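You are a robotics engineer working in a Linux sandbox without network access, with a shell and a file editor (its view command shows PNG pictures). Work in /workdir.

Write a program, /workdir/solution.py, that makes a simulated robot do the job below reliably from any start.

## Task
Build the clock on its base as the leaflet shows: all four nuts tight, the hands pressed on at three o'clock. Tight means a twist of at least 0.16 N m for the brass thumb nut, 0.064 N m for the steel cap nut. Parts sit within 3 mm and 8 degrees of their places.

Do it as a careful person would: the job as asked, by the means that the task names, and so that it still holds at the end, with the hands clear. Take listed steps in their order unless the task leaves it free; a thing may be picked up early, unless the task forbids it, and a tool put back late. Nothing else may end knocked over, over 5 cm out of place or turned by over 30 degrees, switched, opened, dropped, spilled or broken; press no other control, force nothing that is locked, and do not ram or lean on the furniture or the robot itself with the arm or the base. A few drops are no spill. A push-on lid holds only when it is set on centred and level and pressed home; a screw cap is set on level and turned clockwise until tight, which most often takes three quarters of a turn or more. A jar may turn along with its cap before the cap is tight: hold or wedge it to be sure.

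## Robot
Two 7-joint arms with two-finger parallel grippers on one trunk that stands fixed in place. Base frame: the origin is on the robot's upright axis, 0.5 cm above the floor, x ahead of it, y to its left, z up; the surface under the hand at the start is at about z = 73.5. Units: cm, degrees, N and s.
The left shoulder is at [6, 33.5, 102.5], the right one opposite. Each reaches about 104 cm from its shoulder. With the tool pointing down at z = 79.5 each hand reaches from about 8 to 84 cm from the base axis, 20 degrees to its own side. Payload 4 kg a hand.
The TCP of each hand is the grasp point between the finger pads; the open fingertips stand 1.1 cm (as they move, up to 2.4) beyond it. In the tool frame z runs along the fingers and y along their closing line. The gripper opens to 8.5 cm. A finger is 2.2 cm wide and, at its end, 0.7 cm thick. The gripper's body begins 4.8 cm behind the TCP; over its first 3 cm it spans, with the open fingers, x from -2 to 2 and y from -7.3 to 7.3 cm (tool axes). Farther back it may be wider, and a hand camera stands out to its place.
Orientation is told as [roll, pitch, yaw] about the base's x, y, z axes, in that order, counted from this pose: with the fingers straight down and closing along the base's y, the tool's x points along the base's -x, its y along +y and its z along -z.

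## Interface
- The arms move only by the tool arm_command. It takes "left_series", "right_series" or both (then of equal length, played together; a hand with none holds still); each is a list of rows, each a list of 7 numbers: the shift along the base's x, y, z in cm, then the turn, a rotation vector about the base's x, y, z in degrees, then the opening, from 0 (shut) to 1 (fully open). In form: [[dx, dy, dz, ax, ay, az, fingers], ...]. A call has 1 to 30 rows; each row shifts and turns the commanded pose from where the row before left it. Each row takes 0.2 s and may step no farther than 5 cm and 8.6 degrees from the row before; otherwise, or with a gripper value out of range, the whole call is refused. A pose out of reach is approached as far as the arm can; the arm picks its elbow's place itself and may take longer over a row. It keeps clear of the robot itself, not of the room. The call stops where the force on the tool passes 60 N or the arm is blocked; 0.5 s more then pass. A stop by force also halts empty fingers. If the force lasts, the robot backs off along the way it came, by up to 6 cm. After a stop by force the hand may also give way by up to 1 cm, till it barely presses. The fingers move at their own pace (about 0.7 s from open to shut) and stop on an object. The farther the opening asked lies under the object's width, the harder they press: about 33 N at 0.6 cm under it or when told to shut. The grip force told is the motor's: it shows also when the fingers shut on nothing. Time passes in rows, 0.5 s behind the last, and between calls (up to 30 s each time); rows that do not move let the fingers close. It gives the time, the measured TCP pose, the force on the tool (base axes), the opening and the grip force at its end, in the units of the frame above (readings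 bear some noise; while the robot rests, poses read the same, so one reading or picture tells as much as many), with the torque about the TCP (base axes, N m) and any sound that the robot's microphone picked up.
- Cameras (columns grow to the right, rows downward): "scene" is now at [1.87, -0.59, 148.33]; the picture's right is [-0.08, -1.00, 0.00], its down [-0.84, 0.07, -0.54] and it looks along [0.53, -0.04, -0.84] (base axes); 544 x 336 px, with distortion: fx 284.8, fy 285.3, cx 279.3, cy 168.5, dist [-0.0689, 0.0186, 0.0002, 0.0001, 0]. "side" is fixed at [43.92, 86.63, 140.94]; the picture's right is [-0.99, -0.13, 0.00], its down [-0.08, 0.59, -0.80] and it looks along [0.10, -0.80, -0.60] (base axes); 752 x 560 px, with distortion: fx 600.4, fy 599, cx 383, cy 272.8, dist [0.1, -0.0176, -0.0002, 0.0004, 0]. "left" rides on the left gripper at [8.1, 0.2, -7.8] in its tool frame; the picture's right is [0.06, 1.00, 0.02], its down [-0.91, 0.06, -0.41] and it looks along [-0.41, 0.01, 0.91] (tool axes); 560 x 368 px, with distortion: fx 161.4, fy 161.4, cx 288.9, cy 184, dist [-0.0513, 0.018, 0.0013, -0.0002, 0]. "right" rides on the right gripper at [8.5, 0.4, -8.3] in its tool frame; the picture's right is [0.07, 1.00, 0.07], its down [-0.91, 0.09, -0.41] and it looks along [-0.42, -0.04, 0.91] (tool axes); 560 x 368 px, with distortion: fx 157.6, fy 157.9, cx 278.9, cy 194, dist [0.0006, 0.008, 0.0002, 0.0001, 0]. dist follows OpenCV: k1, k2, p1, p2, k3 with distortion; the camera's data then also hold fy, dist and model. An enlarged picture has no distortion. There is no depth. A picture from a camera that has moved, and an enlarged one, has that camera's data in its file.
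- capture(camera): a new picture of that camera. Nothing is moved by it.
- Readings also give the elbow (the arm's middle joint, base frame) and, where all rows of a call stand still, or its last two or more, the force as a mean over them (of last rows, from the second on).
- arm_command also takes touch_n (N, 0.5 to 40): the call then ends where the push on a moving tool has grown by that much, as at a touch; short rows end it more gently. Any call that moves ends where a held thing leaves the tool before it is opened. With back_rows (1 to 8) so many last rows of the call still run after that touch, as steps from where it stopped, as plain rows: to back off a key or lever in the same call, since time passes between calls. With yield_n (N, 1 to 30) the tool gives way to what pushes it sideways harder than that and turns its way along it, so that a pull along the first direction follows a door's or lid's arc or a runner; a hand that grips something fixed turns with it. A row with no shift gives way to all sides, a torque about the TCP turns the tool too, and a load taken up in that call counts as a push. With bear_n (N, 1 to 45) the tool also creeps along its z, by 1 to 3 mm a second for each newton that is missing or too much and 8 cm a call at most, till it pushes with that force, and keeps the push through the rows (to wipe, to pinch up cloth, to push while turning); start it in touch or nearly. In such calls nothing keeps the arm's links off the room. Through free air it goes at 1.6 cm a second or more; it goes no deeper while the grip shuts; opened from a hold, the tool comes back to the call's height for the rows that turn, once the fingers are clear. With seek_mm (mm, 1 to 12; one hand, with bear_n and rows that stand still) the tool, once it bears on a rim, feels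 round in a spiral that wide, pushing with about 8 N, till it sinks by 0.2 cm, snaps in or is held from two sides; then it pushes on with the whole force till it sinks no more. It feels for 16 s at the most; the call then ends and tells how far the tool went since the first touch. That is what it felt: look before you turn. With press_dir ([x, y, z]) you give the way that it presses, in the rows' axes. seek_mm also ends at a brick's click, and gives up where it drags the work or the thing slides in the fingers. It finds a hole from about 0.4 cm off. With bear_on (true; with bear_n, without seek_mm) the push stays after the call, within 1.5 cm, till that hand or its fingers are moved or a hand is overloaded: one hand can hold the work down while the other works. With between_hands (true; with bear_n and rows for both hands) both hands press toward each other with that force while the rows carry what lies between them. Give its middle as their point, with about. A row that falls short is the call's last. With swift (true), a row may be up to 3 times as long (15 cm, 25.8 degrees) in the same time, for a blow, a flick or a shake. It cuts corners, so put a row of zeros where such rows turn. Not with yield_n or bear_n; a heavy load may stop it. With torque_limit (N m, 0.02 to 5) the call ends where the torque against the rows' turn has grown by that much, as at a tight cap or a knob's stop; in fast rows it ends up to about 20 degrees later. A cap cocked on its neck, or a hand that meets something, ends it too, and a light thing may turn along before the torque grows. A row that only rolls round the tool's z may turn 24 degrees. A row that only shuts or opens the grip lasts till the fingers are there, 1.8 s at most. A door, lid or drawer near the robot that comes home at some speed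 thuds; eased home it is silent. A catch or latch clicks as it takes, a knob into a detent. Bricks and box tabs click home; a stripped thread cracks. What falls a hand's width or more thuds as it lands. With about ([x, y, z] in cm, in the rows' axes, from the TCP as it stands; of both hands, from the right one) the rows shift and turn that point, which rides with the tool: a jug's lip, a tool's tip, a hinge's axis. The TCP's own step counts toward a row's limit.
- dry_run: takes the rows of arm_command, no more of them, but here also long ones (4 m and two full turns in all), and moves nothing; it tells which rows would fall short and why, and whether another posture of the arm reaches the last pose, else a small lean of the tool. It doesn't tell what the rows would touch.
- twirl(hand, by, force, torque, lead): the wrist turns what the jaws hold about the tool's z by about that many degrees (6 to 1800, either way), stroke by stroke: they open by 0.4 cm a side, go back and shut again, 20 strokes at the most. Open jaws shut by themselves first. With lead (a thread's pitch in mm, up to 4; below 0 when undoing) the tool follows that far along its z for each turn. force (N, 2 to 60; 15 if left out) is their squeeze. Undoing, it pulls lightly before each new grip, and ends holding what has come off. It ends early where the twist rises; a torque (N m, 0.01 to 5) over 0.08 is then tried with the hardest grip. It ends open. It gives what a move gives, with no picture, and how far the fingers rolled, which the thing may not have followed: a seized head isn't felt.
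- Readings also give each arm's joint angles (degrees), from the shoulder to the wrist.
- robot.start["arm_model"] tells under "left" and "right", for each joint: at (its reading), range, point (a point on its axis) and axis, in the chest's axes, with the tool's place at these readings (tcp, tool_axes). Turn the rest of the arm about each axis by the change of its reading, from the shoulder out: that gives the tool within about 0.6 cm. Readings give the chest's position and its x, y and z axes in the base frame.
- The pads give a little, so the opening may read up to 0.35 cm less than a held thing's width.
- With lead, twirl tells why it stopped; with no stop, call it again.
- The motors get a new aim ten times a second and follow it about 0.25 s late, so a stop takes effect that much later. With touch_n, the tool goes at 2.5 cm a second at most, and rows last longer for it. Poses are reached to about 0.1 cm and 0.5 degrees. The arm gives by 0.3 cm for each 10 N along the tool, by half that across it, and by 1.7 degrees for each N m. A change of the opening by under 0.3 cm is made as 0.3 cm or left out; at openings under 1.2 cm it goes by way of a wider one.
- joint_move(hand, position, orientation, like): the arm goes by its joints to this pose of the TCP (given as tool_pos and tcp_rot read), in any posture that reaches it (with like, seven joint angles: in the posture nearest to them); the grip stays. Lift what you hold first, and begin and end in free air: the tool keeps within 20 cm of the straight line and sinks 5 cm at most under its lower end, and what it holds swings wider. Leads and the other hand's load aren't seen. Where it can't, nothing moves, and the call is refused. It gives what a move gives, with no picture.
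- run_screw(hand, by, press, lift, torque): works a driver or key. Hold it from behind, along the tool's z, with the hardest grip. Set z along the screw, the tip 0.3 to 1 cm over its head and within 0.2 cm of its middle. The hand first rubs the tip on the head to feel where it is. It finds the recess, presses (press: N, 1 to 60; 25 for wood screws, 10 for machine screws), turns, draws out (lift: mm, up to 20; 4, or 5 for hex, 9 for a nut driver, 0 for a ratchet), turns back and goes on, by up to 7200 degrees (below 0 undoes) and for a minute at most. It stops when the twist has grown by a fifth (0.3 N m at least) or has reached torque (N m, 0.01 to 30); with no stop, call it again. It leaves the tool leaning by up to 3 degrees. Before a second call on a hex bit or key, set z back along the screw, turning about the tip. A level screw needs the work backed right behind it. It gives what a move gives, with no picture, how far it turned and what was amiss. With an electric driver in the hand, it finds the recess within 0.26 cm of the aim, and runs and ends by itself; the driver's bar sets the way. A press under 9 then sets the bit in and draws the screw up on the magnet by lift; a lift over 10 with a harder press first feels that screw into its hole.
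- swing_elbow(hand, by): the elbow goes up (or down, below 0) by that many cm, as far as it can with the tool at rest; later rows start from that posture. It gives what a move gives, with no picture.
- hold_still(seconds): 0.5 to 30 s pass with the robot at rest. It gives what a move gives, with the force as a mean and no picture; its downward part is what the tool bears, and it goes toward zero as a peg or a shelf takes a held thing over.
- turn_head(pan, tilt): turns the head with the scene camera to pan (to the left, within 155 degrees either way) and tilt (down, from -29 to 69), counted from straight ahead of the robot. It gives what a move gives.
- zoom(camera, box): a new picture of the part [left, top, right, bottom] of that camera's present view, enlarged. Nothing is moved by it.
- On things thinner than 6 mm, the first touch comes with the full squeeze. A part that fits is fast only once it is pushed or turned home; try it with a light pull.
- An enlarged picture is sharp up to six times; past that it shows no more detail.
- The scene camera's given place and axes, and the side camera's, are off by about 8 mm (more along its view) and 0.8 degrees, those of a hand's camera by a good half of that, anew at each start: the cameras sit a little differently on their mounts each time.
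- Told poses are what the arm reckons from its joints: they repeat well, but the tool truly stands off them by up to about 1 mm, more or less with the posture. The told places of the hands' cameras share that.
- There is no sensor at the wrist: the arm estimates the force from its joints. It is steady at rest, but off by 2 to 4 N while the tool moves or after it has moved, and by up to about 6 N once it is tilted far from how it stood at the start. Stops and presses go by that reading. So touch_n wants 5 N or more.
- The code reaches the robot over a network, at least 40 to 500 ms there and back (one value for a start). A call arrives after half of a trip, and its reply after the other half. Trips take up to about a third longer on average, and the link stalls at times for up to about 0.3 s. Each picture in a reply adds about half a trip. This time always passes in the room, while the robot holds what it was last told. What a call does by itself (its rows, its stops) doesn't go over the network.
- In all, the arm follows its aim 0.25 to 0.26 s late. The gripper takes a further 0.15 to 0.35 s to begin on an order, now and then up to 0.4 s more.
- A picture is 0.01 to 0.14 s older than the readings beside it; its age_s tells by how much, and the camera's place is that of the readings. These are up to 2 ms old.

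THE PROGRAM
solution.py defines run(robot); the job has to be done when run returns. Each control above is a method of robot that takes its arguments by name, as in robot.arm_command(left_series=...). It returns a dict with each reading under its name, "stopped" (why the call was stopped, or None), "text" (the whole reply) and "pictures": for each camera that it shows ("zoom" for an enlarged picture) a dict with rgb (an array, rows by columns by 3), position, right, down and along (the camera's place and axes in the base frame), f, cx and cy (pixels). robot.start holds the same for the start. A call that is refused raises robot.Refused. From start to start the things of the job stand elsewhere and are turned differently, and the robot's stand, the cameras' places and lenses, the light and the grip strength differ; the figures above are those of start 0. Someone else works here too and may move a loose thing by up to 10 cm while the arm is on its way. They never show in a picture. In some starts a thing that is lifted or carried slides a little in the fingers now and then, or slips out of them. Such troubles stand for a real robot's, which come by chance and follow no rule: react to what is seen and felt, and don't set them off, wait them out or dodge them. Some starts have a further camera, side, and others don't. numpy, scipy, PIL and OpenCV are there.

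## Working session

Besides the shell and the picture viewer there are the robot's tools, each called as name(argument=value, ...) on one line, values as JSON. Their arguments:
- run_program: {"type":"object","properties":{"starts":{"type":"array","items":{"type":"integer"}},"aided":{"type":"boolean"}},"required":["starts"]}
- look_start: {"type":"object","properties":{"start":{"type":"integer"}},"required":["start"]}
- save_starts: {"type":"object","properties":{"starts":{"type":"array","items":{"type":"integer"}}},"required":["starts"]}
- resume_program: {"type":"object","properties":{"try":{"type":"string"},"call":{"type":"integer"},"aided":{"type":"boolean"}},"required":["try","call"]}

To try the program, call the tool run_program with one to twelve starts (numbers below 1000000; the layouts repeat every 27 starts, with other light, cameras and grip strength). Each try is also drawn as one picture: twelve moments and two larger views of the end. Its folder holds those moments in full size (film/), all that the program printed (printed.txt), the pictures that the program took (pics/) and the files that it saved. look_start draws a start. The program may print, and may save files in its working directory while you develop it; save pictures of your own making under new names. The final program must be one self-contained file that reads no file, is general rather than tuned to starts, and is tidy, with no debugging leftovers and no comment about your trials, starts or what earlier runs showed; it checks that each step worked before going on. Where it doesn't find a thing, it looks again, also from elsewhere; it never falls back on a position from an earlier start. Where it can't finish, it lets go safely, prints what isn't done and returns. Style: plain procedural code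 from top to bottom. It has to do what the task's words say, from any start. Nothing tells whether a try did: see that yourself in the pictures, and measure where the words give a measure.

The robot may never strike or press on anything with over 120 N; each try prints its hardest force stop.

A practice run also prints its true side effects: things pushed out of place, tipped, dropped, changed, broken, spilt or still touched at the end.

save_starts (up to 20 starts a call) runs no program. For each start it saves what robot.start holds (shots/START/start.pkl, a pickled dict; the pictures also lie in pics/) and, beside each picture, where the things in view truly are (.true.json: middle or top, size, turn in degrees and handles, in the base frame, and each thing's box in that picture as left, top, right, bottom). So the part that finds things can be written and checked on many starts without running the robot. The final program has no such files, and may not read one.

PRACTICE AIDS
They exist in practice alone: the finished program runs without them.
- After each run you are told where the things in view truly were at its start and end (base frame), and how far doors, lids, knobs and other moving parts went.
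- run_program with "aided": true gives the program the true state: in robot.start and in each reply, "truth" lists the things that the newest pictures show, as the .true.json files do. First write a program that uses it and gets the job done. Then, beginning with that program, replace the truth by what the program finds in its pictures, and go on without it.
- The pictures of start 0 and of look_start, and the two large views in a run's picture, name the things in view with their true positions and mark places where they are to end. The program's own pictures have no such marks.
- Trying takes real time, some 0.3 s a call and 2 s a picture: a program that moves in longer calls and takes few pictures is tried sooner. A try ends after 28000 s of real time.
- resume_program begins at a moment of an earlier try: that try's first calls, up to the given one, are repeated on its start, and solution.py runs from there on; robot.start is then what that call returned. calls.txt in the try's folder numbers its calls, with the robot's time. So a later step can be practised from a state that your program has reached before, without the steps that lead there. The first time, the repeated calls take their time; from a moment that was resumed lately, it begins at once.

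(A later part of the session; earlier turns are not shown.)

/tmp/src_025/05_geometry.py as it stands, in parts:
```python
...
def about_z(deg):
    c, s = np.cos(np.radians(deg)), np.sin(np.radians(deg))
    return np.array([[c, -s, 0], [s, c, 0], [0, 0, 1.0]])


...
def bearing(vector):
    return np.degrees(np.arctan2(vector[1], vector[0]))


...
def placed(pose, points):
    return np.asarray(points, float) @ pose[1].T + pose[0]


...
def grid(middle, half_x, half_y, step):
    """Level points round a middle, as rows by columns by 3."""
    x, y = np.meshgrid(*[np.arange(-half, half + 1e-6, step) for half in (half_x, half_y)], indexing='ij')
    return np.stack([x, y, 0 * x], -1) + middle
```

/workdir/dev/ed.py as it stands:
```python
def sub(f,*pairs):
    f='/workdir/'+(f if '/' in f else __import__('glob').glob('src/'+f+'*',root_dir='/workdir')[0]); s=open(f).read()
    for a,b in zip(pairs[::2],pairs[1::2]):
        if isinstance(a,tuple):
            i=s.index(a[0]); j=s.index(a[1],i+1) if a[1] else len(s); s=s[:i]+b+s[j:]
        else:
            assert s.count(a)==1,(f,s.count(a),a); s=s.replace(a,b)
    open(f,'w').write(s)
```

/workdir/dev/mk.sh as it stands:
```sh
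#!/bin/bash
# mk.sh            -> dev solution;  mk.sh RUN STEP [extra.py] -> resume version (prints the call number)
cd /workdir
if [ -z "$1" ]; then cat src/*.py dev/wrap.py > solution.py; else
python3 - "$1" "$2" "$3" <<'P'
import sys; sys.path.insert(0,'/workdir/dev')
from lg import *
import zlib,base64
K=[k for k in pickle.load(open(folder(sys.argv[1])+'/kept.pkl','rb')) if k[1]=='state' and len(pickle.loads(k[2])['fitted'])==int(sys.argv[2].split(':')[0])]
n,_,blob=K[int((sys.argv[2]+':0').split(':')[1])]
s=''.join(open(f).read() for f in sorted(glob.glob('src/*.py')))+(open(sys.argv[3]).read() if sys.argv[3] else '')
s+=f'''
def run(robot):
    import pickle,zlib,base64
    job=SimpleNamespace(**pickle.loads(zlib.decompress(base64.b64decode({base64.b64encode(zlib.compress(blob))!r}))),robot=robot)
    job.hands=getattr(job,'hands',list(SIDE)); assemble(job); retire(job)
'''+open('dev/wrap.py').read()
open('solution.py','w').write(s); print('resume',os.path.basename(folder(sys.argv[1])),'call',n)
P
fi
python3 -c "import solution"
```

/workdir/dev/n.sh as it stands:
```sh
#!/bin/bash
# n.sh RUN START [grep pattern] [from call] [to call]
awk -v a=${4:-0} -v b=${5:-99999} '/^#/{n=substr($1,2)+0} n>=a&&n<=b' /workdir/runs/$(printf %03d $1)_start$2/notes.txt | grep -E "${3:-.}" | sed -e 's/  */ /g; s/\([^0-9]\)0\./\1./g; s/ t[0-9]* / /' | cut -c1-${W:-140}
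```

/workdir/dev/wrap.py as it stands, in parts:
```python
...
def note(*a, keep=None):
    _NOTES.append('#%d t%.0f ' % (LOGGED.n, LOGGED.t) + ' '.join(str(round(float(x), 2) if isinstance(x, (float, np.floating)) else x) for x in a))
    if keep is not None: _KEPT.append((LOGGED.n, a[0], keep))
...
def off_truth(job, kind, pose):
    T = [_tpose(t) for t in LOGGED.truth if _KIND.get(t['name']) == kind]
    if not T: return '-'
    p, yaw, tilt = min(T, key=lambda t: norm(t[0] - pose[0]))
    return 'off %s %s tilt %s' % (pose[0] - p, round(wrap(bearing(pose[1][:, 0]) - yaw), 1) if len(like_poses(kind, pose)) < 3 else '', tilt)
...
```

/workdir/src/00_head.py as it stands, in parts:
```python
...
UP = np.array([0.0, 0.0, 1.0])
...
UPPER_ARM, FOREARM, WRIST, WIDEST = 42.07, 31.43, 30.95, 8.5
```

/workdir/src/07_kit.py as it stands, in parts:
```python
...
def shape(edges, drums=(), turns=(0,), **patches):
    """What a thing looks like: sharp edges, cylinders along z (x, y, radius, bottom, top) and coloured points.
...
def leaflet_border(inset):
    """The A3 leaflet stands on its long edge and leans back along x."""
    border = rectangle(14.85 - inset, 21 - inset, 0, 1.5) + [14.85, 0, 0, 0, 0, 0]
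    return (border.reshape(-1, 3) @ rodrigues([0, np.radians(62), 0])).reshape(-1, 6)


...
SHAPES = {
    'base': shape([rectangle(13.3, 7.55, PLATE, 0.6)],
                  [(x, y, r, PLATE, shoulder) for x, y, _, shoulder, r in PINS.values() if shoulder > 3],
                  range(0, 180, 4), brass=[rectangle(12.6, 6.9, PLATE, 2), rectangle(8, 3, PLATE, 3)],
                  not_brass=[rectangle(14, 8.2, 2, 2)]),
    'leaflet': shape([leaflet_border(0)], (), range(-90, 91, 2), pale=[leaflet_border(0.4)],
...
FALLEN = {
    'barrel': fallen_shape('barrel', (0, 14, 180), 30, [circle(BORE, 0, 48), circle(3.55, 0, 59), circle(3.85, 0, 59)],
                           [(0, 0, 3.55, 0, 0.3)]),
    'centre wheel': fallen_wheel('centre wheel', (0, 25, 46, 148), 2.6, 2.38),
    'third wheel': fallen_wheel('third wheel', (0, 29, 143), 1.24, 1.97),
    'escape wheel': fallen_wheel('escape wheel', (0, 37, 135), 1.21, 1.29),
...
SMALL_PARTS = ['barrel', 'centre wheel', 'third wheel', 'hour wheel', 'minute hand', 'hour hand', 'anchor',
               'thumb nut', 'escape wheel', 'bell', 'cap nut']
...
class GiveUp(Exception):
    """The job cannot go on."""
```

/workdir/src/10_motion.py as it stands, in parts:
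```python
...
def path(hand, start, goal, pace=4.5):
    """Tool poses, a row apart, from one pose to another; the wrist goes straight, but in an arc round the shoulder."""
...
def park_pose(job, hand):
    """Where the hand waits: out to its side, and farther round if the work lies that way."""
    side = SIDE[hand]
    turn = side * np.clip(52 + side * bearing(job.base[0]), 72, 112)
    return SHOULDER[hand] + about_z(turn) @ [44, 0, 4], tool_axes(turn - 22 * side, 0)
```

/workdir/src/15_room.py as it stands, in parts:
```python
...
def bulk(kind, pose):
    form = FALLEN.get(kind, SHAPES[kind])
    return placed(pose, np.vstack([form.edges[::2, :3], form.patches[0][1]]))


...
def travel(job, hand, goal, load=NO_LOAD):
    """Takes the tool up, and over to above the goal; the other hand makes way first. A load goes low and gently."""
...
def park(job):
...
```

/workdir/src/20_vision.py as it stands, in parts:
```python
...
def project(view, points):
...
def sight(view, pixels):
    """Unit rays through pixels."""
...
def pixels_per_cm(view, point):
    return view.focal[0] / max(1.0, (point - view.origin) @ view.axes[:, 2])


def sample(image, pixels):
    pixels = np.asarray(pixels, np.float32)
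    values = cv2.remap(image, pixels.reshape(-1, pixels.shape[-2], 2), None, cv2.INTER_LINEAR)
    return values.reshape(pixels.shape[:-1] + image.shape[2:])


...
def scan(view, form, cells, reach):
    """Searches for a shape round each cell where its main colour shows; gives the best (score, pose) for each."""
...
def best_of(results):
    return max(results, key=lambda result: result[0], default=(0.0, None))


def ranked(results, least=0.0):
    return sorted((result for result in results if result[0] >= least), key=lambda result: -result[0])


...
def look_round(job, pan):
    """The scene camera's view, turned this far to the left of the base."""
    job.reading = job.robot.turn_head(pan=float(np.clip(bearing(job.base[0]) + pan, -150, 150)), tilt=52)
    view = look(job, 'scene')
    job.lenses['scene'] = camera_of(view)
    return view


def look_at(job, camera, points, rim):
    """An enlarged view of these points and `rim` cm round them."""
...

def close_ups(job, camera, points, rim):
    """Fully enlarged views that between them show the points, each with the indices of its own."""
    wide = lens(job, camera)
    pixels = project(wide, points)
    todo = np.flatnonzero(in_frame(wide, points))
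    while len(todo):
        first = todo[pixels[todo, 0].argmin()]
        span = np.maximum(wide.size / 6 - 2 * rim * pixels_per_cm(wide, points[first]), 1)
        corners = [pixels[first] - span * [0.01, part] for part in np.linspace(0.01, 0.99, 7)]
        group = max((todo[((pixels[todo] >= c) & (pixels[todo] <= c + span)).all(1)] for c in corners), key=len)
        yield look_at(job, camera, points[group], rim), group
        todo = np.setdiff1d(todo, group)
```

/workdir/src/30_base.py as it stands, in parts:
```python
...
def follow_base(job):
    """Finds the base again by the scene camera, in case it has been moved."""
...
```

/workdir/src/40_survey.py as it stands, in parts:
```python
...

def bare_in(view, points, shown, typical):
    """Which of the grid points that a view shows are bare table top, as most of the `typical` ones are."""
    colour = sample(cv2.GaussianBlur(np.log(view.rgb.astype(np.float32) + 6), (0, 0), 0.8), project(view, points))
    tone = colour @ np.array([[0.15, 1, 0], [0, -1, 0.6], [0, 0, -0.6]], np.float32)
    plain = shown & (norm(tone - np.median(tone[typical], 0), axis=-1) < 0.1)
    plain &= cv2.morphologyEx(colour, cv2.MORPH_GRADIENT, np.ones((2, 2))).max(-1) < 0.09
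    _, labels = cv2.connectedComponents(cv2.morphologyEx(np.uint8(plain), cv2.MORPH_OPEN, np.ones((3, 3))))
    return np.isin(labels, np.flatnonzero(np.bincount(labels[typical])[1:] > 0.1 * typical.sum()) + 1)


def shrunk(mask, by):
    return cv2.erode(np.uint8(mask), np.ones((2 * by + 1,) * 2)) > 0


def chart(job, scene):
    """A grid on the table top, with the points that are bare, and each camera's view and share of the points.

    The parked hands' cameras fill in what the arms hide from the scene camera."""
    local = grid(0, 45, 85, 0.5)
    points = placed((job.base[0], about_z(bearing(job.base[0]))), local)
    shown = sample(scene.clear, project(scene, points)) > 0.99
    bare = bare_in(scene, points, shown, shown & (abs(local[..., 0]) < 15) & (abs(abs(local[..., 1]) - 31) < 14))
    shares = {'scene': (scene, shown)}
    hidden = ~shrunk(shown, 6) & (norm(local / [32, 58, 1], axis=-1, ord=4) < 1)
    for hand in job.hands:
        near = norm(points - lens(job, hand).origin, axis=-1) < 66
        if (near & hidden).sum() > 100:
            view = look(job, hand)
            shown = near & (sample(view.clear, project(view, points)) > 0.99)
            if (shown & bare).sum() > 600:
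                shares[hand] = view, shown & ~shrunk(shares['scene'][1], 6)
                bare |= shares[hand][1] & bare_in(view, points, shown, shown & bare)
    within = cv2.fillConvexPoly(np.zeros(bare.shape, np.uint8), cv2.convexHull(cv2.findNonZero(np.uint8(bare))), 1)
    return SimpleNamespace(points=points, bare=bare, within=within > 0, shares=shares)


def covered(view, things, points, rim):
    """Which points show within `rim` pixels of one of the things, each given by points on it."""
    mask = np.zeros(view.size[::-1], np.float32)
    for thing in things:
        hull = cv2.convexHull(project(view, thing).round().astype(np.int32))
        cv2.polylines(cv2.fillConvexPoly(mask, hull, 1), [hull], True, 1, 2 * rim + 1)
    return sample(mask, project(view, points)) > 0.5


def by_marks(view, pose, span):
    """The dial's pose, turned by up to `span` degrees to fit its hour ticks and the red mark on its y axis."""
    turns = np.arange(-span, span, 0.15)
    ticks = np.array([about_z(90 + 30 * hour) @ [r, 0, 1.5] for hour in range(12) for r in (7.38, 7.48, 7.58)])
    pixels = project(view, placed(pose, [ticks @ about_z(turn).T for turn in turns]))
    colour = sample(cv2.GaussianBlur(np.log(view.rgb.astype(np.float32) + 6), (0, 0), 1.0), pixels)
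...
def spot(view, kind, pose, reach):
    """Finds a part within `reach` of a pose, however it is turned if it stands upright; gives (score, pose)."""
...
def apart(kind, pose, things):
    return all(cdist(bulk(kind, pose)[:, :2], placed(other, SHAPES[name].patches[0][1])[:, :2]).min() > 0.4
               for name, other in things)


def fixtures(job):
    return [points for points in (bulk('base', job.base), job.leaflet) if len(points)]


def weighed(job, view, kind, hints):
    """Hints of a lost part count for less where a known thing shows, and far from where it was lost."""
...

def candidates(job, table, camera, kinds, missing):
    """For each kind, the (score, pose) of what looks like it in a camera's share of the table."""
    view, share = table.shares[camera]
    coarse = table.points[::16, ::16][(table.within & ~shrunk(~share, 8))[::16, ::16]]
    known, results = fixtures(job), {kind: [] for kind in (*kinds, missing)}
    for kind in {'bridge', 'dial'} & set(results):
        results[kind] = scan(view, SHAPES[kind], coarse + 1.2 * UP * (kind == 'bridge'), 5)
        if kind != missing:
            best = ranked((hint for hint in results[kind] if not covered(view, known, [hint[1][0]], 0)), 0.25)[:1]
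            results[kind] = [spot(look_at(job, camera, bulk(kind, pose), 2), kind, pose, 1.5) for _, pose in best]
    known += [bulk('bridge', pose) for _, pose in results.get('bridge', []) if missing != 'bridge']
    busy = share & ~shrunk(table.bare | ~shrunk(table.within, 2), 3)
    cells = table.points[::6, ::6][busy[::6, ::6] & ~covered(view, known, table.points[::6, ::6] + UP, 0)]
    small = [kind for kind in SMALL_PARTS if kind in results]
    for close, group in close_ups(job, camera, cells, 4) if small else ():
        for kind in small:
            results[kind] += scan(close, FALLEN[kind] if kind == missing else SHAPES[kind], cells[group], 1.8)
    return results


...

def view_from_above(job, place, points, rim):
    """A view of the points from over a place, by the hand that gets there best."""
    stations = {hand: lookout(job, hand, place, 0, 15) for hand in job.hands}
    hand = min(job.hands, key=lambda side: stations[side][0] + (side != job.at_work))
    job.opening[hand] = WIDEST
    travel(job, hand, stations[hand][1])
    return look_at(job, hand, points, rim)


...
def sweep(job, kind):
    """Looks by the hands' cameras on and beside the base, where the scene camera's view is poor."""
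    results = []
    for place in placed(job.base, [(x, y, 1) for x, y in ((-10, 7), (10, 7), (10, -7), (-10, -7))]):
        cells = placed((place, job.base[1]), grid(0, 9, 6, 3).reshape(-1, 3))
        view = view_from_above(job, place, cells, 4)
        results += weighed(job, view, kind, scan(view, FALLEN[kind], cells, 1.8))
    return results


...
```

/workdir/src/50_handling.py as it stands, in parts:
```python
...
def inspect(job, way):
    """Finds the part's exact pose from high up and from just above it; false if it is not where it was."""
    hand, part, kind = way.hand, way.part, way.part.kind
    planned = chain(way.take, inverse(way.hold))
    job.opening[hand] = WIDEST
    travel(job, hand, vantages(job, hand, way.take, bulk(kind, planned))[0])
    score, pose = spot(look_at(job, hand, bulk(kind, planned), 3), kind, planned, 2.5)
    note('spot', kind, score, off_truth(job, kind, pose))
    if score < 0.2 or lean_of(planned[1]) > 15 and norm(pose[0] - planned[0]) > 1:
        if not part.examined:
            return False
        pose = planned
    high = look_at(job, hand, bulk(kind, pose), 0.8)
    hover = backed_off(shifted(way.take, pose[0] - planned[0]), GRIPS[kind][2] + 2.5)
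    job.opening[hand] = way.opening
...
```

View /tmp/a.png

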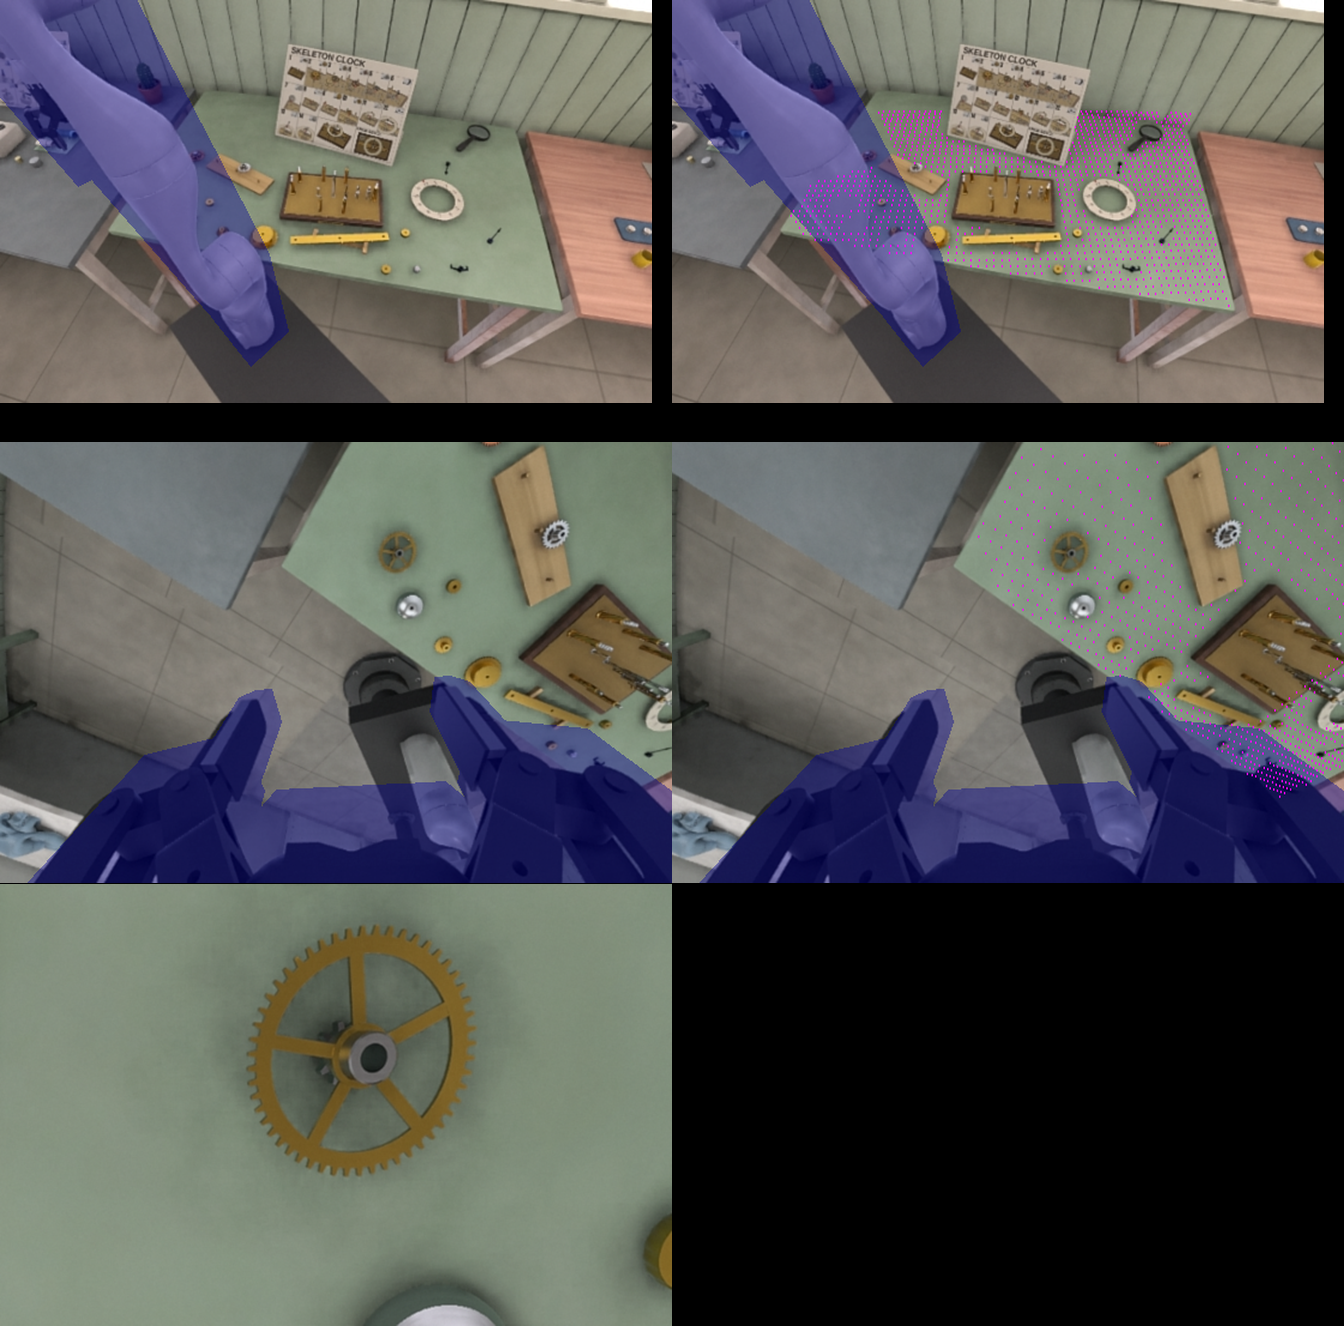

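```bash
cd /workdir && python3 - <<'P'
import sys; sys.path.insert(0,'dev')
from ed import sub
sub('40',("def bare_in(","def covered("),'''def shrunk(mask, by):
    return cv2.erode(np.uint8(mask), np.ones((2 * by + 1,) * 2)) > 0


def grown(mask, by):
    return ~shrunk(~mask, by)


def blank_table(base):
    """A grid of half centimetres round the base, with masks for what is known of its points."""
    local = grid(0, 45, 85, 0.5)
    nothing = np.zeros(local.shape[:2], bool)
    return SimpleNamespace(points=placed((base[0], about_z(bearing(base[0]))), local), bare=nothing, seen=nothing,
                           typical=(abs(local[..., 0]) < 15) & (abs(abs(local[..., 1]) - 31) < 14),
                           wanted=norm(local / [34, 60, 1], 4, -1) < 1)


def chart(table, view):
    """Marks the bare table top that a view shows, and the table's outline; gives the points that are new in it."""
    pixels = project(view, table.points)
    shown = (sample(view.clear, pixels) > 0.99) & (sight(view, pixels)[..., 2] < -0.45)
    new, typical = shown & ~table.seen, shown & table.typical
    if typical.any():
        colour = sample(cv2.GaussianBlur(np.log(view.rgb.astype(np.float32) + 6), (0, 0), 0.8), pixels)
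        tone = colour @ np.array([[0.15, 1, 0], [0, -1, 0.6], [0, 0, -0.6]], np.float32)
        plain = shown & (norm(tone - np.median(tone[typical], 0), axis=-1) < 0.1)
        plain &= cv2.morphologyEx(colour, cv2.MORPH_GRADIENT, np.ones((2, 2))).max(-1) < 0.09
        _, labels = cv2.connectedComponents(np.uint8(grown(shrunk(plain, 1), 1)))
        large = np.flatnonzero(np.bincount(labels[typical])[1:] > 0.1 * typical.sum()) + 1
        table.bare = table.typical = table.bare | new & np.isin(labels, large)
    if not table.bare.any():
        raise GiveUp('the table top is not to be made out')
    hull = cv2.convexHull(cv2.findNonZero(np.uint8(table.bare)))
    table.within = cv2.fillConvexPoly(np.zeros(new.shape, np.uint8), hull, 1) > 0
    table.seen = table.seen | shrunk(shown, 6)
    return new


def blind_spot(table):
    """The middle of the largest patch on or by the table that no view has shown or been aimed at, if there is one."""
    depth = cv2.distanceTransform(np.uint8(table.wanted & grown(table.within, 20) & ~table.seen), cv2.DIST_L2, 3)
    place = table.points[np.unravel_index(depth.argmax(), depth.shape)]
    table.wanted &= norm(table.points - place, axis=-1) > 8
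    return place if depth.max() > 6 else None


''',
("def candidates(","def view_from_above("),'''def candidates(job, table, view, share, kinds, missing):
    """For each kind, the (score, pose) of what looks like it in a view's share of the table."""
    camera, known, results = job.at_work or 'scene', fixtures(job), {kind: [] for kind in (*kinds, missing)}
    coarse = table.points[::16, ::16][(table.within & grown(share, 8))[::16, ::16]]
    for kind in {'bridge', 'dial'} & set(results):
        results[kind] = scan(view, SHAPES[kind], coarse + 1.2 * UP * (kind == 'bridge'), 5.5)
        if kind != missing:
            best = ranked((hint for hint in results[kind] if not covered(view, known, [hint[1][0]], 0)), 0.25)[:1]
            results[kind] = [spot(look_at(job, camera, bulk(kind, pose), 2), kind, pose, 1.5) for _, pose in best]
    known += [bulk('bridge', pose) for score, pose in results.get('bridge', []) if score > 0.5]
    busy = share & grown(shrunk(table.within, 2) & ~table.bare & grown(table.seen, 5), 3)
    cells = table.points[::6, ::6][busy[::6, ::6] & ~covered(view, known, table.points[::6, ::6] + UP, 0)]
    small = [kind for kind in SMALL_PARTS if kind in results]
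    for close, group in close_ups(job, camera, cells, 4, 20) if small else ():
        for kind in small:
            results[kind] += scan(close, FALLEN[kind] if kind == missing else SHAPES[kind], cells[group], 2.1)
    return results


def find_leaflet(job, table, view):
    score, pose = best_of(scan(view, SHAPES['leaflet'], table.points[::16, ::16][table.within[::16, ::16]], 5))
    note('table', score, pose and pose[0])
    if score > (0.3 if len(job.leaflet) else 0.15):
        job.leaflet = placed(pose, np.vstack([leaflet_border(inset) for inset in np.arange(0, 14, 2)])[:, :3])


def look_over(job, kinds, pan, missing):
    """Charts the table by the scene camera, and its blind spots by the hands'; gives each (view, share, candidates)."""
    park(job)
    view = look_round(job, pan)
    if missing:
        follow_base(job)
    table = blank_table(job.base)
    share = chart(table, view)
    find_leaflet(job, table, view)
    sights = [(view, share, candidates(job, table, view, share, kinds, missing))]
    while job.hands and len(sights) < 6 and (place := blind_spot(table)) is not None:
        view = view_from_above(job, place, place[None], 99)
        share = chart(table, view)
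        note('blind', place, job.at_work, share.sum(), keep=(table.points[::2, ::2], table.bare[::2, ::2]))
        sights.append((view, share, candidates(job, table, view, share, kinds, missing)))
    return table, sights


def survey(job, kinds, pan=0, missing=None):
    """Maps the table: the leaflet, the upright parts of these kinds, clutter and bare ground.

    Gives (score, pose) for whatever else looks like the missing kind, however it lies."""
    (table, sights), found = look_over(job, kinds, pan, missing), []
    for kind in ('bridge', 'dial', *SMALL_PARTS):
        hints = [(*hint, view) for view, _, results in sights for hint in results.get(kind, [])]
        for score, pose, view in ranked(hints, 0.28):
            wanted = sum(name == kind for name, _ in found) < kinds.count(kind)
            if wanted and apart(kind, pose, found) and not covered(view, fixtures(job), [pose[0] + UP], 0):
                found.append((kind, pose))
                note('survey', kind, round(score, 2), pose[0], off_truth(job, kind, pose))
    job.loose = [SimpleNamespace(kind=kind, pose=pose, examined=False) for kind, pose in found]
    known = fixtures(job) + [bulk(*thing) for thing in found]
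    explained = np.any([share & covered(view, known, table.points, 3) for view, share, _ in sights], 0)
    job.clutter = table.points[table.within & ~table.bare & ~explained] + UP
    job.bare = table.points[::6, ::6][cv2.distanceTransform(np.uint8(table.bare), cv2.DIST_L2, 3)[::6, ::6] > 7]
    return [hint for view, _, results in sights for hint in weighed(job, view, missing, results[missing])]


''',
'''    job.opening[hand] = WIDEST
    travel(job, hand, stations[hand][1])
''','''    job.opening[hand] = WIDEST
    travel(job, hand, stations[hand][1] if stations[hand][0] < np.inf else park_pose(job, hand))
''',"cells, 1.8))\n    return results","cells, 2.1))\n    return results")
sub('20','''def close_ups(job, camera, points, rim):
    """Fully enlarged views that between them show the points, each with the indices of its own."""''',
'''def close_ups(job, camera, points, rim, detail=np.inf):
    """Views, enlarged up to `detail` pixels a cm, that between them show the points; each with its points' indices."""''',
"        span = np.maximum(wide.size / 6 - 2 * rim * pixels_per_cm(wide, points[first]), 1)\n",
"""        scale = pixels_per_cm(wide, points[first])
        span = np.maximum(wide.size * max(1 / 6, scale / detail) - 2 * rim * scale, 1)
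""")
P
python3 --version; dev/mk.sh
```

```text
Python 3.13.15
```

run_program(starts=[214,241,268,213,212,204], aided=true)

```text
start 214: the program ran to its end; ended at 1803 s after 1152 calls; force stops 0; side effects: none; picture: runs/030_start214/film.png
truly, at the start (base frame, cm): clock base middle [45.6, 46.9, 79.6], turned -49.0 degrees; spring barrel middle [22.7, 50.7, 74.3], turned -71.0 degrees; centre wheel middle [9.8, 79.6, 75.3], turned -63.0 degrees; copper third wheel middle [25.8, 91.0, 74.6], turned 78.0 degrees; steel escape wheel middle [33.6, 74.4, 75.5], turned -136.0 degrees; black anchor middle [53.5, 8.2, 74.1], turned -143.0 degrees; brass bridge middle [36.9, 35.8, 74.8], turned 139.0 degrees; clock bell middle [10.4, 70.1, 74.4], turned -172.0 degrees; small hour wheel middle [15.5, 60.0, 74.1], turned 46.0 degrees; dial ring middle [68.2, 25.4, 74.1], turned -21.0 degrees; brass thumb nut middle [39.1, 21.5, 73.9], turned -167.0 degrees; brass thumb nut middle [51.6, 24.8, 73.9], turned -42.0 degrees; brass thumb nut middle [18.4, 71.1, 73.9], turned -95.0 degrees; short hour hand middle [82.4, 30.7, 73.8], turned -154.0 degrees; long minute hand middle [70.3, 6.6, 73.8], turned -91.0 degrees; steel cap nut middle [44.9, 16.0, 74.0], turned -161.0 degrees
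truly, at the end (base frame, cm): clock base middle [45.5, 46.9, 79.6], turned -49.0 degrees; spring barrel middle [42.6, 50.3, 76.7], turned -80.0 degrees; centre wheel middle [45.5, 46.9, 77.7], turned -116.0 degrees; copper third wheel middle [47.9, 44.2, 79.0], turned -19.0 degrees; steel escape wheel middle [50.1, 41.7, 79.5], turned 144.0 degrees; black anchor middle [51.7, 39.8, 79.9], turned -50.0 degrees; brass bridge middle [45.5, 46.9, 81.2], turned 131.0 degrees; clock bell middle [42.5, 58.1, 78.9], turned 149.0 degrees; small hour wheel middle [45.5, 46.9, 82.2], turned -164.0 degrees; dial ring middle [45.5, 46.9, 81.9], turned -49.0 degrees; brass thumb nut middle [37.8, 55.9, 82.0], turned 169.0 degrees; brass thumb nut middle [53.2, 38.0, 82.0], turned -37.0 degrees; brass thumb nut middle [42.5, 58.1, 80.5], turned -143.0 degrees; short hour hand middle [46.9, 45.3, 83.5], turned -49.0 degrees; long minute hand middle [48.0, 49.0, 84.4], turned -50.0 degrees; steel cap nut middle [45.5, 46.9, 85.6], turned -130.0 degrees
The clock is built.

start 241: the program ran to its end; ended at 1559 s after 1042 calls; force stops 0; side effects: none; picture: runs/030_start241/film.png
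truly, at the start (base frame, cm): clock base middle [45.6, 46.9, 80.4], turned -49.0 degrees; spring barrel middle [22.7, 50.7, 75.1], turned -71.0 degrees; centre wheel middle [9.8, 79.6, 76.1], turned -63.0 degrees; copper third wheel middle [25.8, 91.0, 75.4], turned 78.0 degrees; steel escape wheel middle [33.6, 74.4, 76.3], turned -136.0 degrees; black anchor middle [53.5, 8.2, 74.9], turned -143.0 degrees; brass bridge middle [36.9, 35.8, 75.6], turned 139.0 degrees; clock bell middle [10.4, 70.1, 75.2], turned -172.0 degrees; small hour wheel middle [15.5, 60.0, 74.9], turned 46.0 degrees; dial ring middle [68.2, 25.4, 74.9], turned -21.0 degrees; brass thumb nut middle [39.1, 21.5, 74.7], turned -167.0 degrees; brass thumb nut middle [51.6, 24.8, 74.7], turned -42.0 degrees; brass thumb nut middle [18.4, 71.1, 74.7], turned -95.0 degrees; short hour hand middle [82.4, 30.7, 74.6], turned -154.0 degrees; long minute hand middle [70.3, 6.6, 74.6], turned -91.0 degrees; steel cap nut middle [44.9, 16.0, 74.8], turned -161.0 degrees
truly, at the end (base frame, cm): clock base middle [45.6, 46.9, 80.4], turned -49.0 degrees; spring barrel middle [42.7, 50.3, 77.5], turned 81.0 degrees; centre wheel middle [45.6, 46.9, 78.5], turned -116.0 degrees; copper third wheel middle [47.9, 44.2, 79.8], turned -19.0 degrees; steel escape wheel middle [50.1, 41.7, 80.3], turned 149.0 degrees; black anchor middle [51.7, 39.8, 80.7], turned -46.0 degrees; brass bridge middle [45.5, 46.9, 82.0], turned 131.0 degrees; clock bell middle [42.5, 58.2, 79.7], turned 138.0 degrees; small hour wheel middle [45.6, 46.9, 83.0], turned -106.0 degrees; dial ring middle [45.6, 46.9, 82.7], turned -49.0 degrees; brass thumb nut middle [37.9, 55.9, 82.8], turned 165.0 degrees; brass thumb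 nut middle [53.3, 38.0, 82.8], turned -23.0 degrees; brass thumb nut middle [42.5, 58.1, 81.3], turned -136.0 degrees; short hour hand middle [47.0, 45.3, 84.3], turned -49.0 degrees; long minute hand middle [47.9, 49.2, 85.2], turned -46.0 degrees; steel cap nut middle [45.6, 46.9, 86.4], turned -120.0 degrees
The clock is built.

start 268: the program ran to its end; ended at 1222 s after 675 calls; force stops 0; side effects: none; picture: runs/030_start268/film.png
truly, at the start (base frame, cm): clock base middle [45.6, 46.9, 79.7], turned -49.0 degrees; spring barrel middle [22.7, 50.7, 74.4], turned -71.0 degrees; centre wheel middle [9.8, 79.6, 75.4], turned -63.0 degrees; copper third wheel middle [25.8, 91.0, 74.7], turned 78.0 degrees; steel escape wheel middle [33.6, 74.4, 75.6], turned -136.0 degrees; black anchor middle [53.5, 8.2, 74.2], turned -143.0 degrees; brass bridge middle [36.9, 35.8, 74.9], turned 139.0 degrees; clock bell middle [10.4, 70.1, 74.5], turned -172.0 degrees; small hour wheel middle [15.5, 60.0, 74.2], turned 46.0 degrees; dial ring middle [68.2, 25.4, 74.2], turned -21.0 degrees; brass thumb nut middle [39.1, 21.5, 74.0], turned -167.0 degrees; brass thumb nut middle [51.6, 24.8, 74.0], turned -42.0 degrees; brass thumb nut middle [18.4, 71.1, 74.0], turned -95.0 degrees; short hour hand middle [82.4, 30.7, 73.9], turned -154.0 degrees; long minute hand middle [70.3, 6.6, 73.9], turned -91.0 degrees; steel cap nut middle [44.9, 16.0, 74.1], turned -161.0 degrees
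truly, at the end (base frame, cm): clock base middle [45.6, 46.9, 79.7], turned -49.0 degrees; spring barrel middle [22.7, 50.7, 74.4], turned -71.0 degrees; centre wheel middle [9.8, 79.6, 75.4], turned -63.0 degrees; copper third wheel middle [25.8, 91.0, 74.7], turned 78.0 degrees; steel escape wheel middle [33.6, 74.4, 75.6], turned -136.0 degrees; black anchor middle [53.5, 8.2, 74.2], turned -143.0 degrees; brass bridge middle [36.9, 35.8, 74.9], turned 139.0 degrees; clock bell middle [10.4, 70.1, 74.5], turned -172.0 degrees; small hour wheel middle [15.5, 60.0, 74.2], turned 46.0 degrees; dial ring middle [68.2, 25.4, 74.2], turned -21.0 degrees; brass thumb nut middle [39.1, 21.5, 74.0], turned -167.0 degrees; brass thumb nut middle [51.6, 24.8, 74.0], turned -42.0 degrees; brass thumb nut middle [18.4, 71.1, 74.0], turned -95.0 degrees; short hour hand middle [82.4, 30.7, 73.9], turned -154.0 degrees; long minute hand middle [70.3, 6.6, 73.9], turned -91.0 degrees; steel cap nut middle [44.9, 16.0, 74.1], turned -161.0 degrees
The clock is not finished: the barrel is not to be found; still to be fitted: barrel, centre wheel, third wheel, escape wheel, anchor, bell, bridge, thumb nut, thumb nut, thumb nut, hour wheel, dial, hour hand, minute hand, cap nut.

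start 213: the program ran to its end; ended at 1873 s after 1052 calls; force stops 0; side effects: none; picture: runs/030_start213/film.png
truly, at the start (base frame, cm): clock base middle [66.2, 3.2, 80.7], turned -101.0 degrees; spring barrel middle [57.1, -25.6, 75.4], turned -161.0 degrees; centre wheel middle [78.1, 33.5, 76.4], turned 77.0 degrees; copper third wheel middle [47.3, 44.9, 75.7], turned 74.0 degrees; steel escape wheel middle [47.5, 27.5, 75.6], turned 179.0 degrees; black anchor middle [50.0, 32.7, 75.1], turned 76.0 degrees; brass bridge middle [50.4, 2.1, 75.8], turned -88.0 degrees; clock bell middle [52.0, 19.5, 75.4], turned 19.0 degrees; small hour wheel middle [63.0, 51.1, 75.2], turned 129.0 degrees; dial ring middle [71.0, -26.4, 75.1], turned 68.0 degrees; brass thumb nut middle [75.0, 52.4, 74.9], turned -65.0 degrees; brass thumb nut middle [68.6, -15.8, 74.9], turned -75.0 degrees; brass thumb nut middle [56.0, -16.4, 74.9], turned -11.0 degrees; short hour hand middle [69.3, -42.9, 74.8], turned -153.0 degrees; long minute hand middle [55.3, -35.8, 74.8], turned -81.0 degrees; steel cap nut middle [49.5, -18.6, 75.1], turned 157.0 degrees
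truly, at the end (base frame, cm): clock base middle [66.1, 3.2, 80.7], turned -101.0 degrees; spring barrel middle [67.0, 7.5, 77.7], turned 148.0 degrees; centre wheel middle [66.2, 3.1, 78.7], turned 43.0 degrees; copper third wheel middle [65.5, -0.4, 80.0], turned -25.0 degrees; steel escape wheel middle [64.9, -3.7, 80.5], turned 130.0 degrees; black anchor middle [64.4, -6.1, 81.0], turned -97.0 degrees; brass bridge middle [66.2, 3.1, 82.2], turned -101.0 degrees; clock bell middle [73.1, 12.5, 79.9], turned 68.0 degrees; small hour wheel middle [66.2, 3.1, 83.3], turned 100.0 degrees; dial ring middle [66.1, 3.2, 82.9], turned -101.0 degrees; brass thumb nut middle [68.3, 14.8, 83.0], turned -166.0 degrees; brass thumb nut middle [64.0, -8.4, 83.0], turned -141.0 degrees; brass thumb nut middle [73.0, 12.6, 81.5], turned 44.0 degrees; short hour hand middle [65.8, 1.1, 84.5], turned -100.0 degrees; steel cap nut middle [66.1, 3.2, 86.6], turned 136.0 degrees
The clock is built.

start 212: the program ran to its end; ended at 997 s after 530 calls; force stops 0; side effects: none; picture: runs/030_start212/film.png
truly, at the start (base frame, cm): clock base middle [65.5, 20.4, 79.4], turned -81.0 degrees; spring barrel middle [51.4, 46.2, 74.1], turned 50.0 degrees; centre wheel middle [40.5, 51.8, 75.1], turned 102.0 degrees; copper third wheel middle [60.1, 55.7, 75.4], turned 56.0 degrees; steel escape wheel middle [71.4, 58.2, 74.3], turned -25.0 degrees; black anchor middle [58.0, -6.6, 73.9], turned -175.0 degrees; brass bridge middle [45.5, 25.5, 74.6], turned -72.0 degrees; clock bell middle [48.0, 69.7, 74.2], turned -104.0 degrees; small hour wheel middle [41.0, 45.4, 73.9], turned 99.0 degrees; dial ring middle [77.8, -3.5, 73.9], turned -159.0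 degrees; brass thumb nut middle [50.5, 5.8, 73.7], turned 11.0 degrees; brass thumb nut middle [55.7, 3.8, 73.7], turned -14.0 degrees; brass thumb nut middle [57.2, -12.1, 73.7], turned -81.0 degrees; short hour hand middle [59.3, -19.1, 73.6], turned -7.0 degrees; long minute hand middle [73.1, -26.6, 73.6], turned -87.0 degrees; steel cap nut middle [75.2, 31.3, 73.8], turned 43.0 degrees
truly, at the end (base frame, cm): clock base middle [65.5, 20.4, 79.4], turned -81.0 degrees; spring barrel middle [64.8, 25.5, 78.8], turned 3.0 degrees; centre wheel middle [40.5, 51.8, 75.1], turned 102.0 degrees; copper third wheel middle [60.1, 55.7, 75.4], turned 56.0 degrees; steel escape wheel middle [71.4, 58.2, 74.3], turned -25.0 degrees; black anchor middle [58.0, -6.6, 73.9], turned -175.0 degrees; brass bridge middle [45.5, 25.5, 74.6], turned -72.0 degrees; clock bell middle [48.0, 69.7, 74.2], turned -104.0 degrees; small hour wheel middle [41.0, 45.4, 73.9], turned 99.0 degrees; dial ring middle [77.8, -3.5, 73.9], turned -159.0 degrees; brass thumb nut middle [50.5, 5.8, 73.7], turned 11.0 degrees; brass thumb nut middle [55.7, 3.8, 73.7], turned -14.0 degrees; brass thumb nut middle [57.2, -12.1, 73.7], turned -81.0 degrees; short hour hand middle [59.3, -19.1, 73.6], turned -7.0 degrees; long minute hand middle [73.1, -26.6, 73.6], turned -87.0 degrees; steel cap nut middle [75.2, 31.3, 73.8], turned 43.0 degrees
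The clock is not finished: the barrel is not to be found; still to be fitted: barrel, centre wheel, third wheel, escape wheel, anchor, bell, bridge, thumb nut, thumb nut, thumb nut, hour wheel, dial, hour hand, minute hand, cap nut.

start 204: the program ran to its end; ended at 206 s after 147 calls; force stops 0; side effects: none; picture: runs/030_start204/film.png
truly, at the start (base frame, cm): clock base middle [51.9, -0.4, 80.1], turned -176.0 degrees; spring barrel middle [37.6, 16.0, 74.9], turned -108.0 degrees; centre wheel middle [56.9, 20.4, 76.9], turned 49.0 degrees; copper third wheel middle [43.8, 33.0, 75.2], turned 76.0 degrees; steel escape wheel middle [34.2, 40.1, 75.1], turned 161.0 degrees; black anchor middle [28.9, 17.0, 74.6], turned 48.0 degrees; brass bridge middle [33.0, -6.9, 75.3], turned 98.0 degrees; clock bell middle [48.3, 44.4, 74.9], turned 21.0 degrees; small hour wheel middle [51.3, -19.7, 74.7], turned 0.0 degrees; dial ring middle [73.3, -38.3, 74.6], turned 96.0 degrees; brass thumb nut middle [46.1, -26.0, 74.4], turned -64.0 degrees; brass thumb nut middle [50.1, -35.9, 74.4], turned 98.0 degrees; brass thumb nut middle [35.2, 33.0, 74.4], turned 148.0 degrees; short hour hand middle [50.0, -49.2, 74.3], turned 136.0 degrees; long minute hand middle [60.3, -50.7, 74.3], turned 116.0 degrees; steel cap nut middle [38.0, -32.1, 74.6], turned -111.0 degrees
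truly, at the end (base frame, cm): clock base middle [51.9, -0.4, 80.1], turned -176.0 degrees; spring barrel middle [37.6, 16.0, 74.9], turned -108.0 degrees; centre wheel middle [56.9, 20.4, 76.9], turned 49.0 degrees; copper third wheel middle [43.8, 33.0, 75.2], turned 76.0 degrees; steel escape wheel middle [34.2, 40.1, 75.1], turned 161.0 degrees; black anchor middle [28.9, 17.0, 74.6], turned 48.0 degrees; brass bridge middle [33.0, -6.9, 75.3], turned 98.0 degrees; clock bell middle [48.3, 44.4, 74.9], turned 21.0 degrees; small hour wheel middle [51.3, -19.7, 74.7], turned 0.0 degrees; dial ring middle [73.3, -38.3, 74.6], turned 96.0 degrees; brass thumb nut middle [46.1, -26.0, 74.4], turned -64.0 degrees; brass thumb nut middle [50.1, -35.9, 74.4], turned 98.0 degrees; brass thumb nut middle [35.2, 33.0, 74.4], turned 148.0 degrees; short hour hand middle [50.0, -49.2, 74.3], turned 136.0 degrees; long minute hand middle [60.3, -50.7, 74.3], turned 116.0 degrees; steel cap nut middle [38.0, -32.1, 74.6], turned -111.0 degrees
The clock is not finished: row 27 steps farther than a row can; nothing moved; still to be fitted: barrel, centre wheel, third wheel, escape wheel, anchor, bell, bridge, thumb nut, thumb nut, thumb nut, hour wheel, dial, hour hand, minute hand, cap nut.
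```

```bash
cd /workdir; python3 dev/odd.py 30 | cut -c1-250; dev/n.sh 30 268 . 0 260 | head -70; echo; dev/n.sh 30 204 | grep -v -E "survey|calib"
```

```text
204  | barrel barrel #145 REFUSED
212  | barrel barrel #143 SLIP LOST x.12 x.14 x.09 x.1 x.1 x.19 x.13 x.09 x.13 x.08 x.11 x.11 x.12 x.1 x.16 x.14 x.1 x.1 x.09 x.1 x.2 x.13 x.1 x.13 x.09 x.1 x.11 x.1 x.17 x.11
213 
214  | anchor anchor #284 LOST x.66 again | hour hand centre #937 look2 again
241 
268  | barrel barrel #152 LOST x.05 x.16 x.1 x.08 x.09 x.13 x.09 x.08 x.08 x.08 x.19 x.1 x.09 x.14 x.09 reach reach reach x.12 x.13 x.1 x.14 x.04 x.16 x.08 x.12 reach x.12 x.08 x.13 x.1 x.08 x.09 x.19 x.09 x.1 x.08 x.09 reach x.14 x.1 reach x.16
#9 table .68 [60.58 63.61 75.06]
#36 calibrate right 7 [-.01 .05 -.05 .22 .3 .02] [45.96 46.86 73.05] [.01 .04]
#44 calibrate right 9 [-.16 .28 -.12 .11 -.08 -.12] [45.58 47.07 73.06] [.01 .02]
#52 calibrate right 11 [-.04 .48 -.33 .05 -.01 .47] [45.55 46.79 73.22] [.01 .02]
#58 calibrate right 10 [-.08 .47 -.37 .06 .08 .45] [45.54 46.8 73.29] [.02 .03]
#65 calibrate right 9 [-.07 .43 -.39 -. .08 .51] [45.55 46.81 73.31] [.02 .03]
#74 calibrate left 10 [-.01 -. .01 .24 -.09 -.04] [45.72 46.89 73.73] [.01 .01]
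#82 calibrate left 11 [-.07 -.09 .01 .2 -.14 . ] [45.61 46.91 73.7 ] [.01 .02]
#89 calibrate left 12 [ .05 -.2 .41 .18 -.13 .21] [45.77 46.94 73.3 ] [.01 .02]
#97 calibrate left 11 [-.01 -.19 .32 .16 -.07 .3 ] [45.74 46.94 73.37] [.02 .03]
#105 calibrate left 11 [-.01 -.14 .22 .23 -.07 .09] [45.71 46.94 73.46] [.02 .04]
#111 table .69 [62.36 64.08 73.46]
#130 blind [17.03 50.45 73.46] left 6199
#136 blind [19.41 83.72 73.46] left 7205
#144 blind [26.74 64.72 73.46] left 565
#146 survey bridge .65 [36.88 35.74 74.66] off [-.02 -.06 .06] .0 tilt 0
#146 survey dial .78 [68.14 25.32 73.46] off [-.06 -.08 .06] -.2 tilt 0
#146 survey barrel .54 [22.75 50.79 73.46] off [.05 .09 .06] tilt 0
#146 survey centre wheel .55 [ 9.79 79.76 73.46] off [-.01 .16 .06] tilt 0
#146 survey third wheel .78 [25.8 91.21 73.46] off [. .21 .06] tilt 0
#146 survey hour wheel .63 [15.54 60.17 73.46] off [.04 .17 .06] tilt 0
#146 survey minute hand .82 [66.96 6.49 73.46] off [-.14 -.16 .06] 1.0 tilt 0
#146 survey hour hand .84 [84.63 31.5 73.46] off [ .32 -.13 .06] -2.0 tilt 0
#146 survey anchor .74 [52.97 7.95 73.46] off [-.19 .01 .06] -1.0 tilt 0
#146 survey thumb nut .87 [51.64 24.81 73.46] off [.04 .01 .06] tilt 0
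#146 survey thumb nut .86 [38.98 21.51 73.46] off [-.12 .01 .06] tilt 0
#146 survey thumb nut .57 [18.34 71.31 73.46] off [-.06 .21 .06] tilt 0
#146 survey escape wheel .7 [34.24 75.52 73.46] off [ .64 1.12 -.94] tilt 0
#146 survey bell .69 [10.52 70.3 73.46] off [.12 .2 .06] tilt 0
#146 survey cap nut .71 [44.7 15.95 73.46] off [-.2 -.05 .06] tilt 0
#146 state 0
#146 == barrel barrel direct left 3.96 [180. 12. .] [-99.56 12. ] 5.45 6.85
#148 spot barrel .61 off [-.06 .07 .06] tilt 0
#152 inspect barrel .51 off [-.06 .09 .1 ] tilt 0 lean .0
#152 LOST barrel
#158 follow .82 [-.01 .01 .04]
#158 table .69 [62.36 64.08 73.46]
#178 blind [17.03 50.45 73.46] left 6179
#184 blind [19.41 83.72 73.46] left 7222
#192 blind [26.74 64.72 73.46] left 539
#194 survey bridge .65 [36.88 35.74 74.66] off [-.02 -.06 .06] .0 tilt 0
#194 survey dial .78 [68.14 25.32 73.46] off [-.06 -.08 .06] -.0 tilt 0
#194 survey centre wheel .54 [ 9.86 79.79 73.46] off [.06 .19 .06] tilt 0
#194 survey third wheel .78 [25.87 91.21 73.46] off [.07 .21 .06] tilt 0
#194 survey hour wheel .61 [15.56 60.15 73.46] off [.06 .15 .06] tilt 0
#194 survey minute hand .83 [66.96 6.49 73.46] off [-.14 -.16 .06] 1.0 tilt 0
#194 survey hour hand .84 [84.63 31.5 73.46] off [ .32 -.13 .06] -2.0 tilt 0
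#194 survey anchor .75 [52.97 7.95 73.46] off [-.19 .01 .06] -1.0 tilt 0
#194 survey thumb nut .87 [51.64 24.81 73.46] off [.04 .01 .06] tilt 0
#194 survey thumb nut .86 [38.98 21.51 73.46] off [-.12 .01 .06] tilt 0
#194 survey thumb nut .84 [18.34 71.23 73.46] off [-.06 .13 .06] tilt 0
#194 survey escape wheel .7 [34.24 75.52 73.46] off [ .64 1.12 -.94] tilt 0
#194 survey bell .71 [10.5 70.32 73.46] off [.1 .22 .06] tilt 0
#194 survey cap nut .72 [44.7 15.95 73.46] off [-.2 -.05 .06] tilt 0
#202 examine barrel .05 lean 18.88 gap -2.36 [22.18 50.99 72.35] off [-.52 .29 -1.05] tilt 0
#212 examine barrel .16 lean 177.3 gap -1.09 [29.39 83.79 74.49] off [ 6.69 33.09 1.09] tilt 0
#218 examine barrel .1 lean 13.88 gap -.29 [31.39 76.42 74.09] off [ 8.69 25.72 .69] tilt 0
#224 examine barrel .08 lean 9.23 gap 2.42 [38.94 46.85 76.49] off [16.24 -3.85 3.09] tilt 0
#230 examine barrel .09 lean 14.92 gap 2.32 [43.91 41.17 76.77] off [21.21 -9.53 3.37] tilt 0
#244 examine barrel .13 lean 18.06 gap -1.65 [43.3 58.48 73.01] off [20.6 7.78 -.39] tilt 0
#250 examine barrel .09 lean 178.06 gap 2.64 [48.37 51.16 78.19] off [25.67 .46 4.79] tilt 0
#256 examine barrel .08 lean 15.33 gap 4.02 [49.57 49.38 78.5 ] off [26.87 -1.32 5.1 ] tilt 0

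#9 table .69 [76.36 -.93 72.96]
#120 table .71 [75.39 -1.48 73.85]
#145 state 0
#145 == barrel barrel direct right .9 [60. -. .] [44.25 -. ] 5.45 6.85
#145 REFUSED arm_command row 27 steps farther than a row can; nothing moved
#146 calls 146 real 433 cpu 83
```

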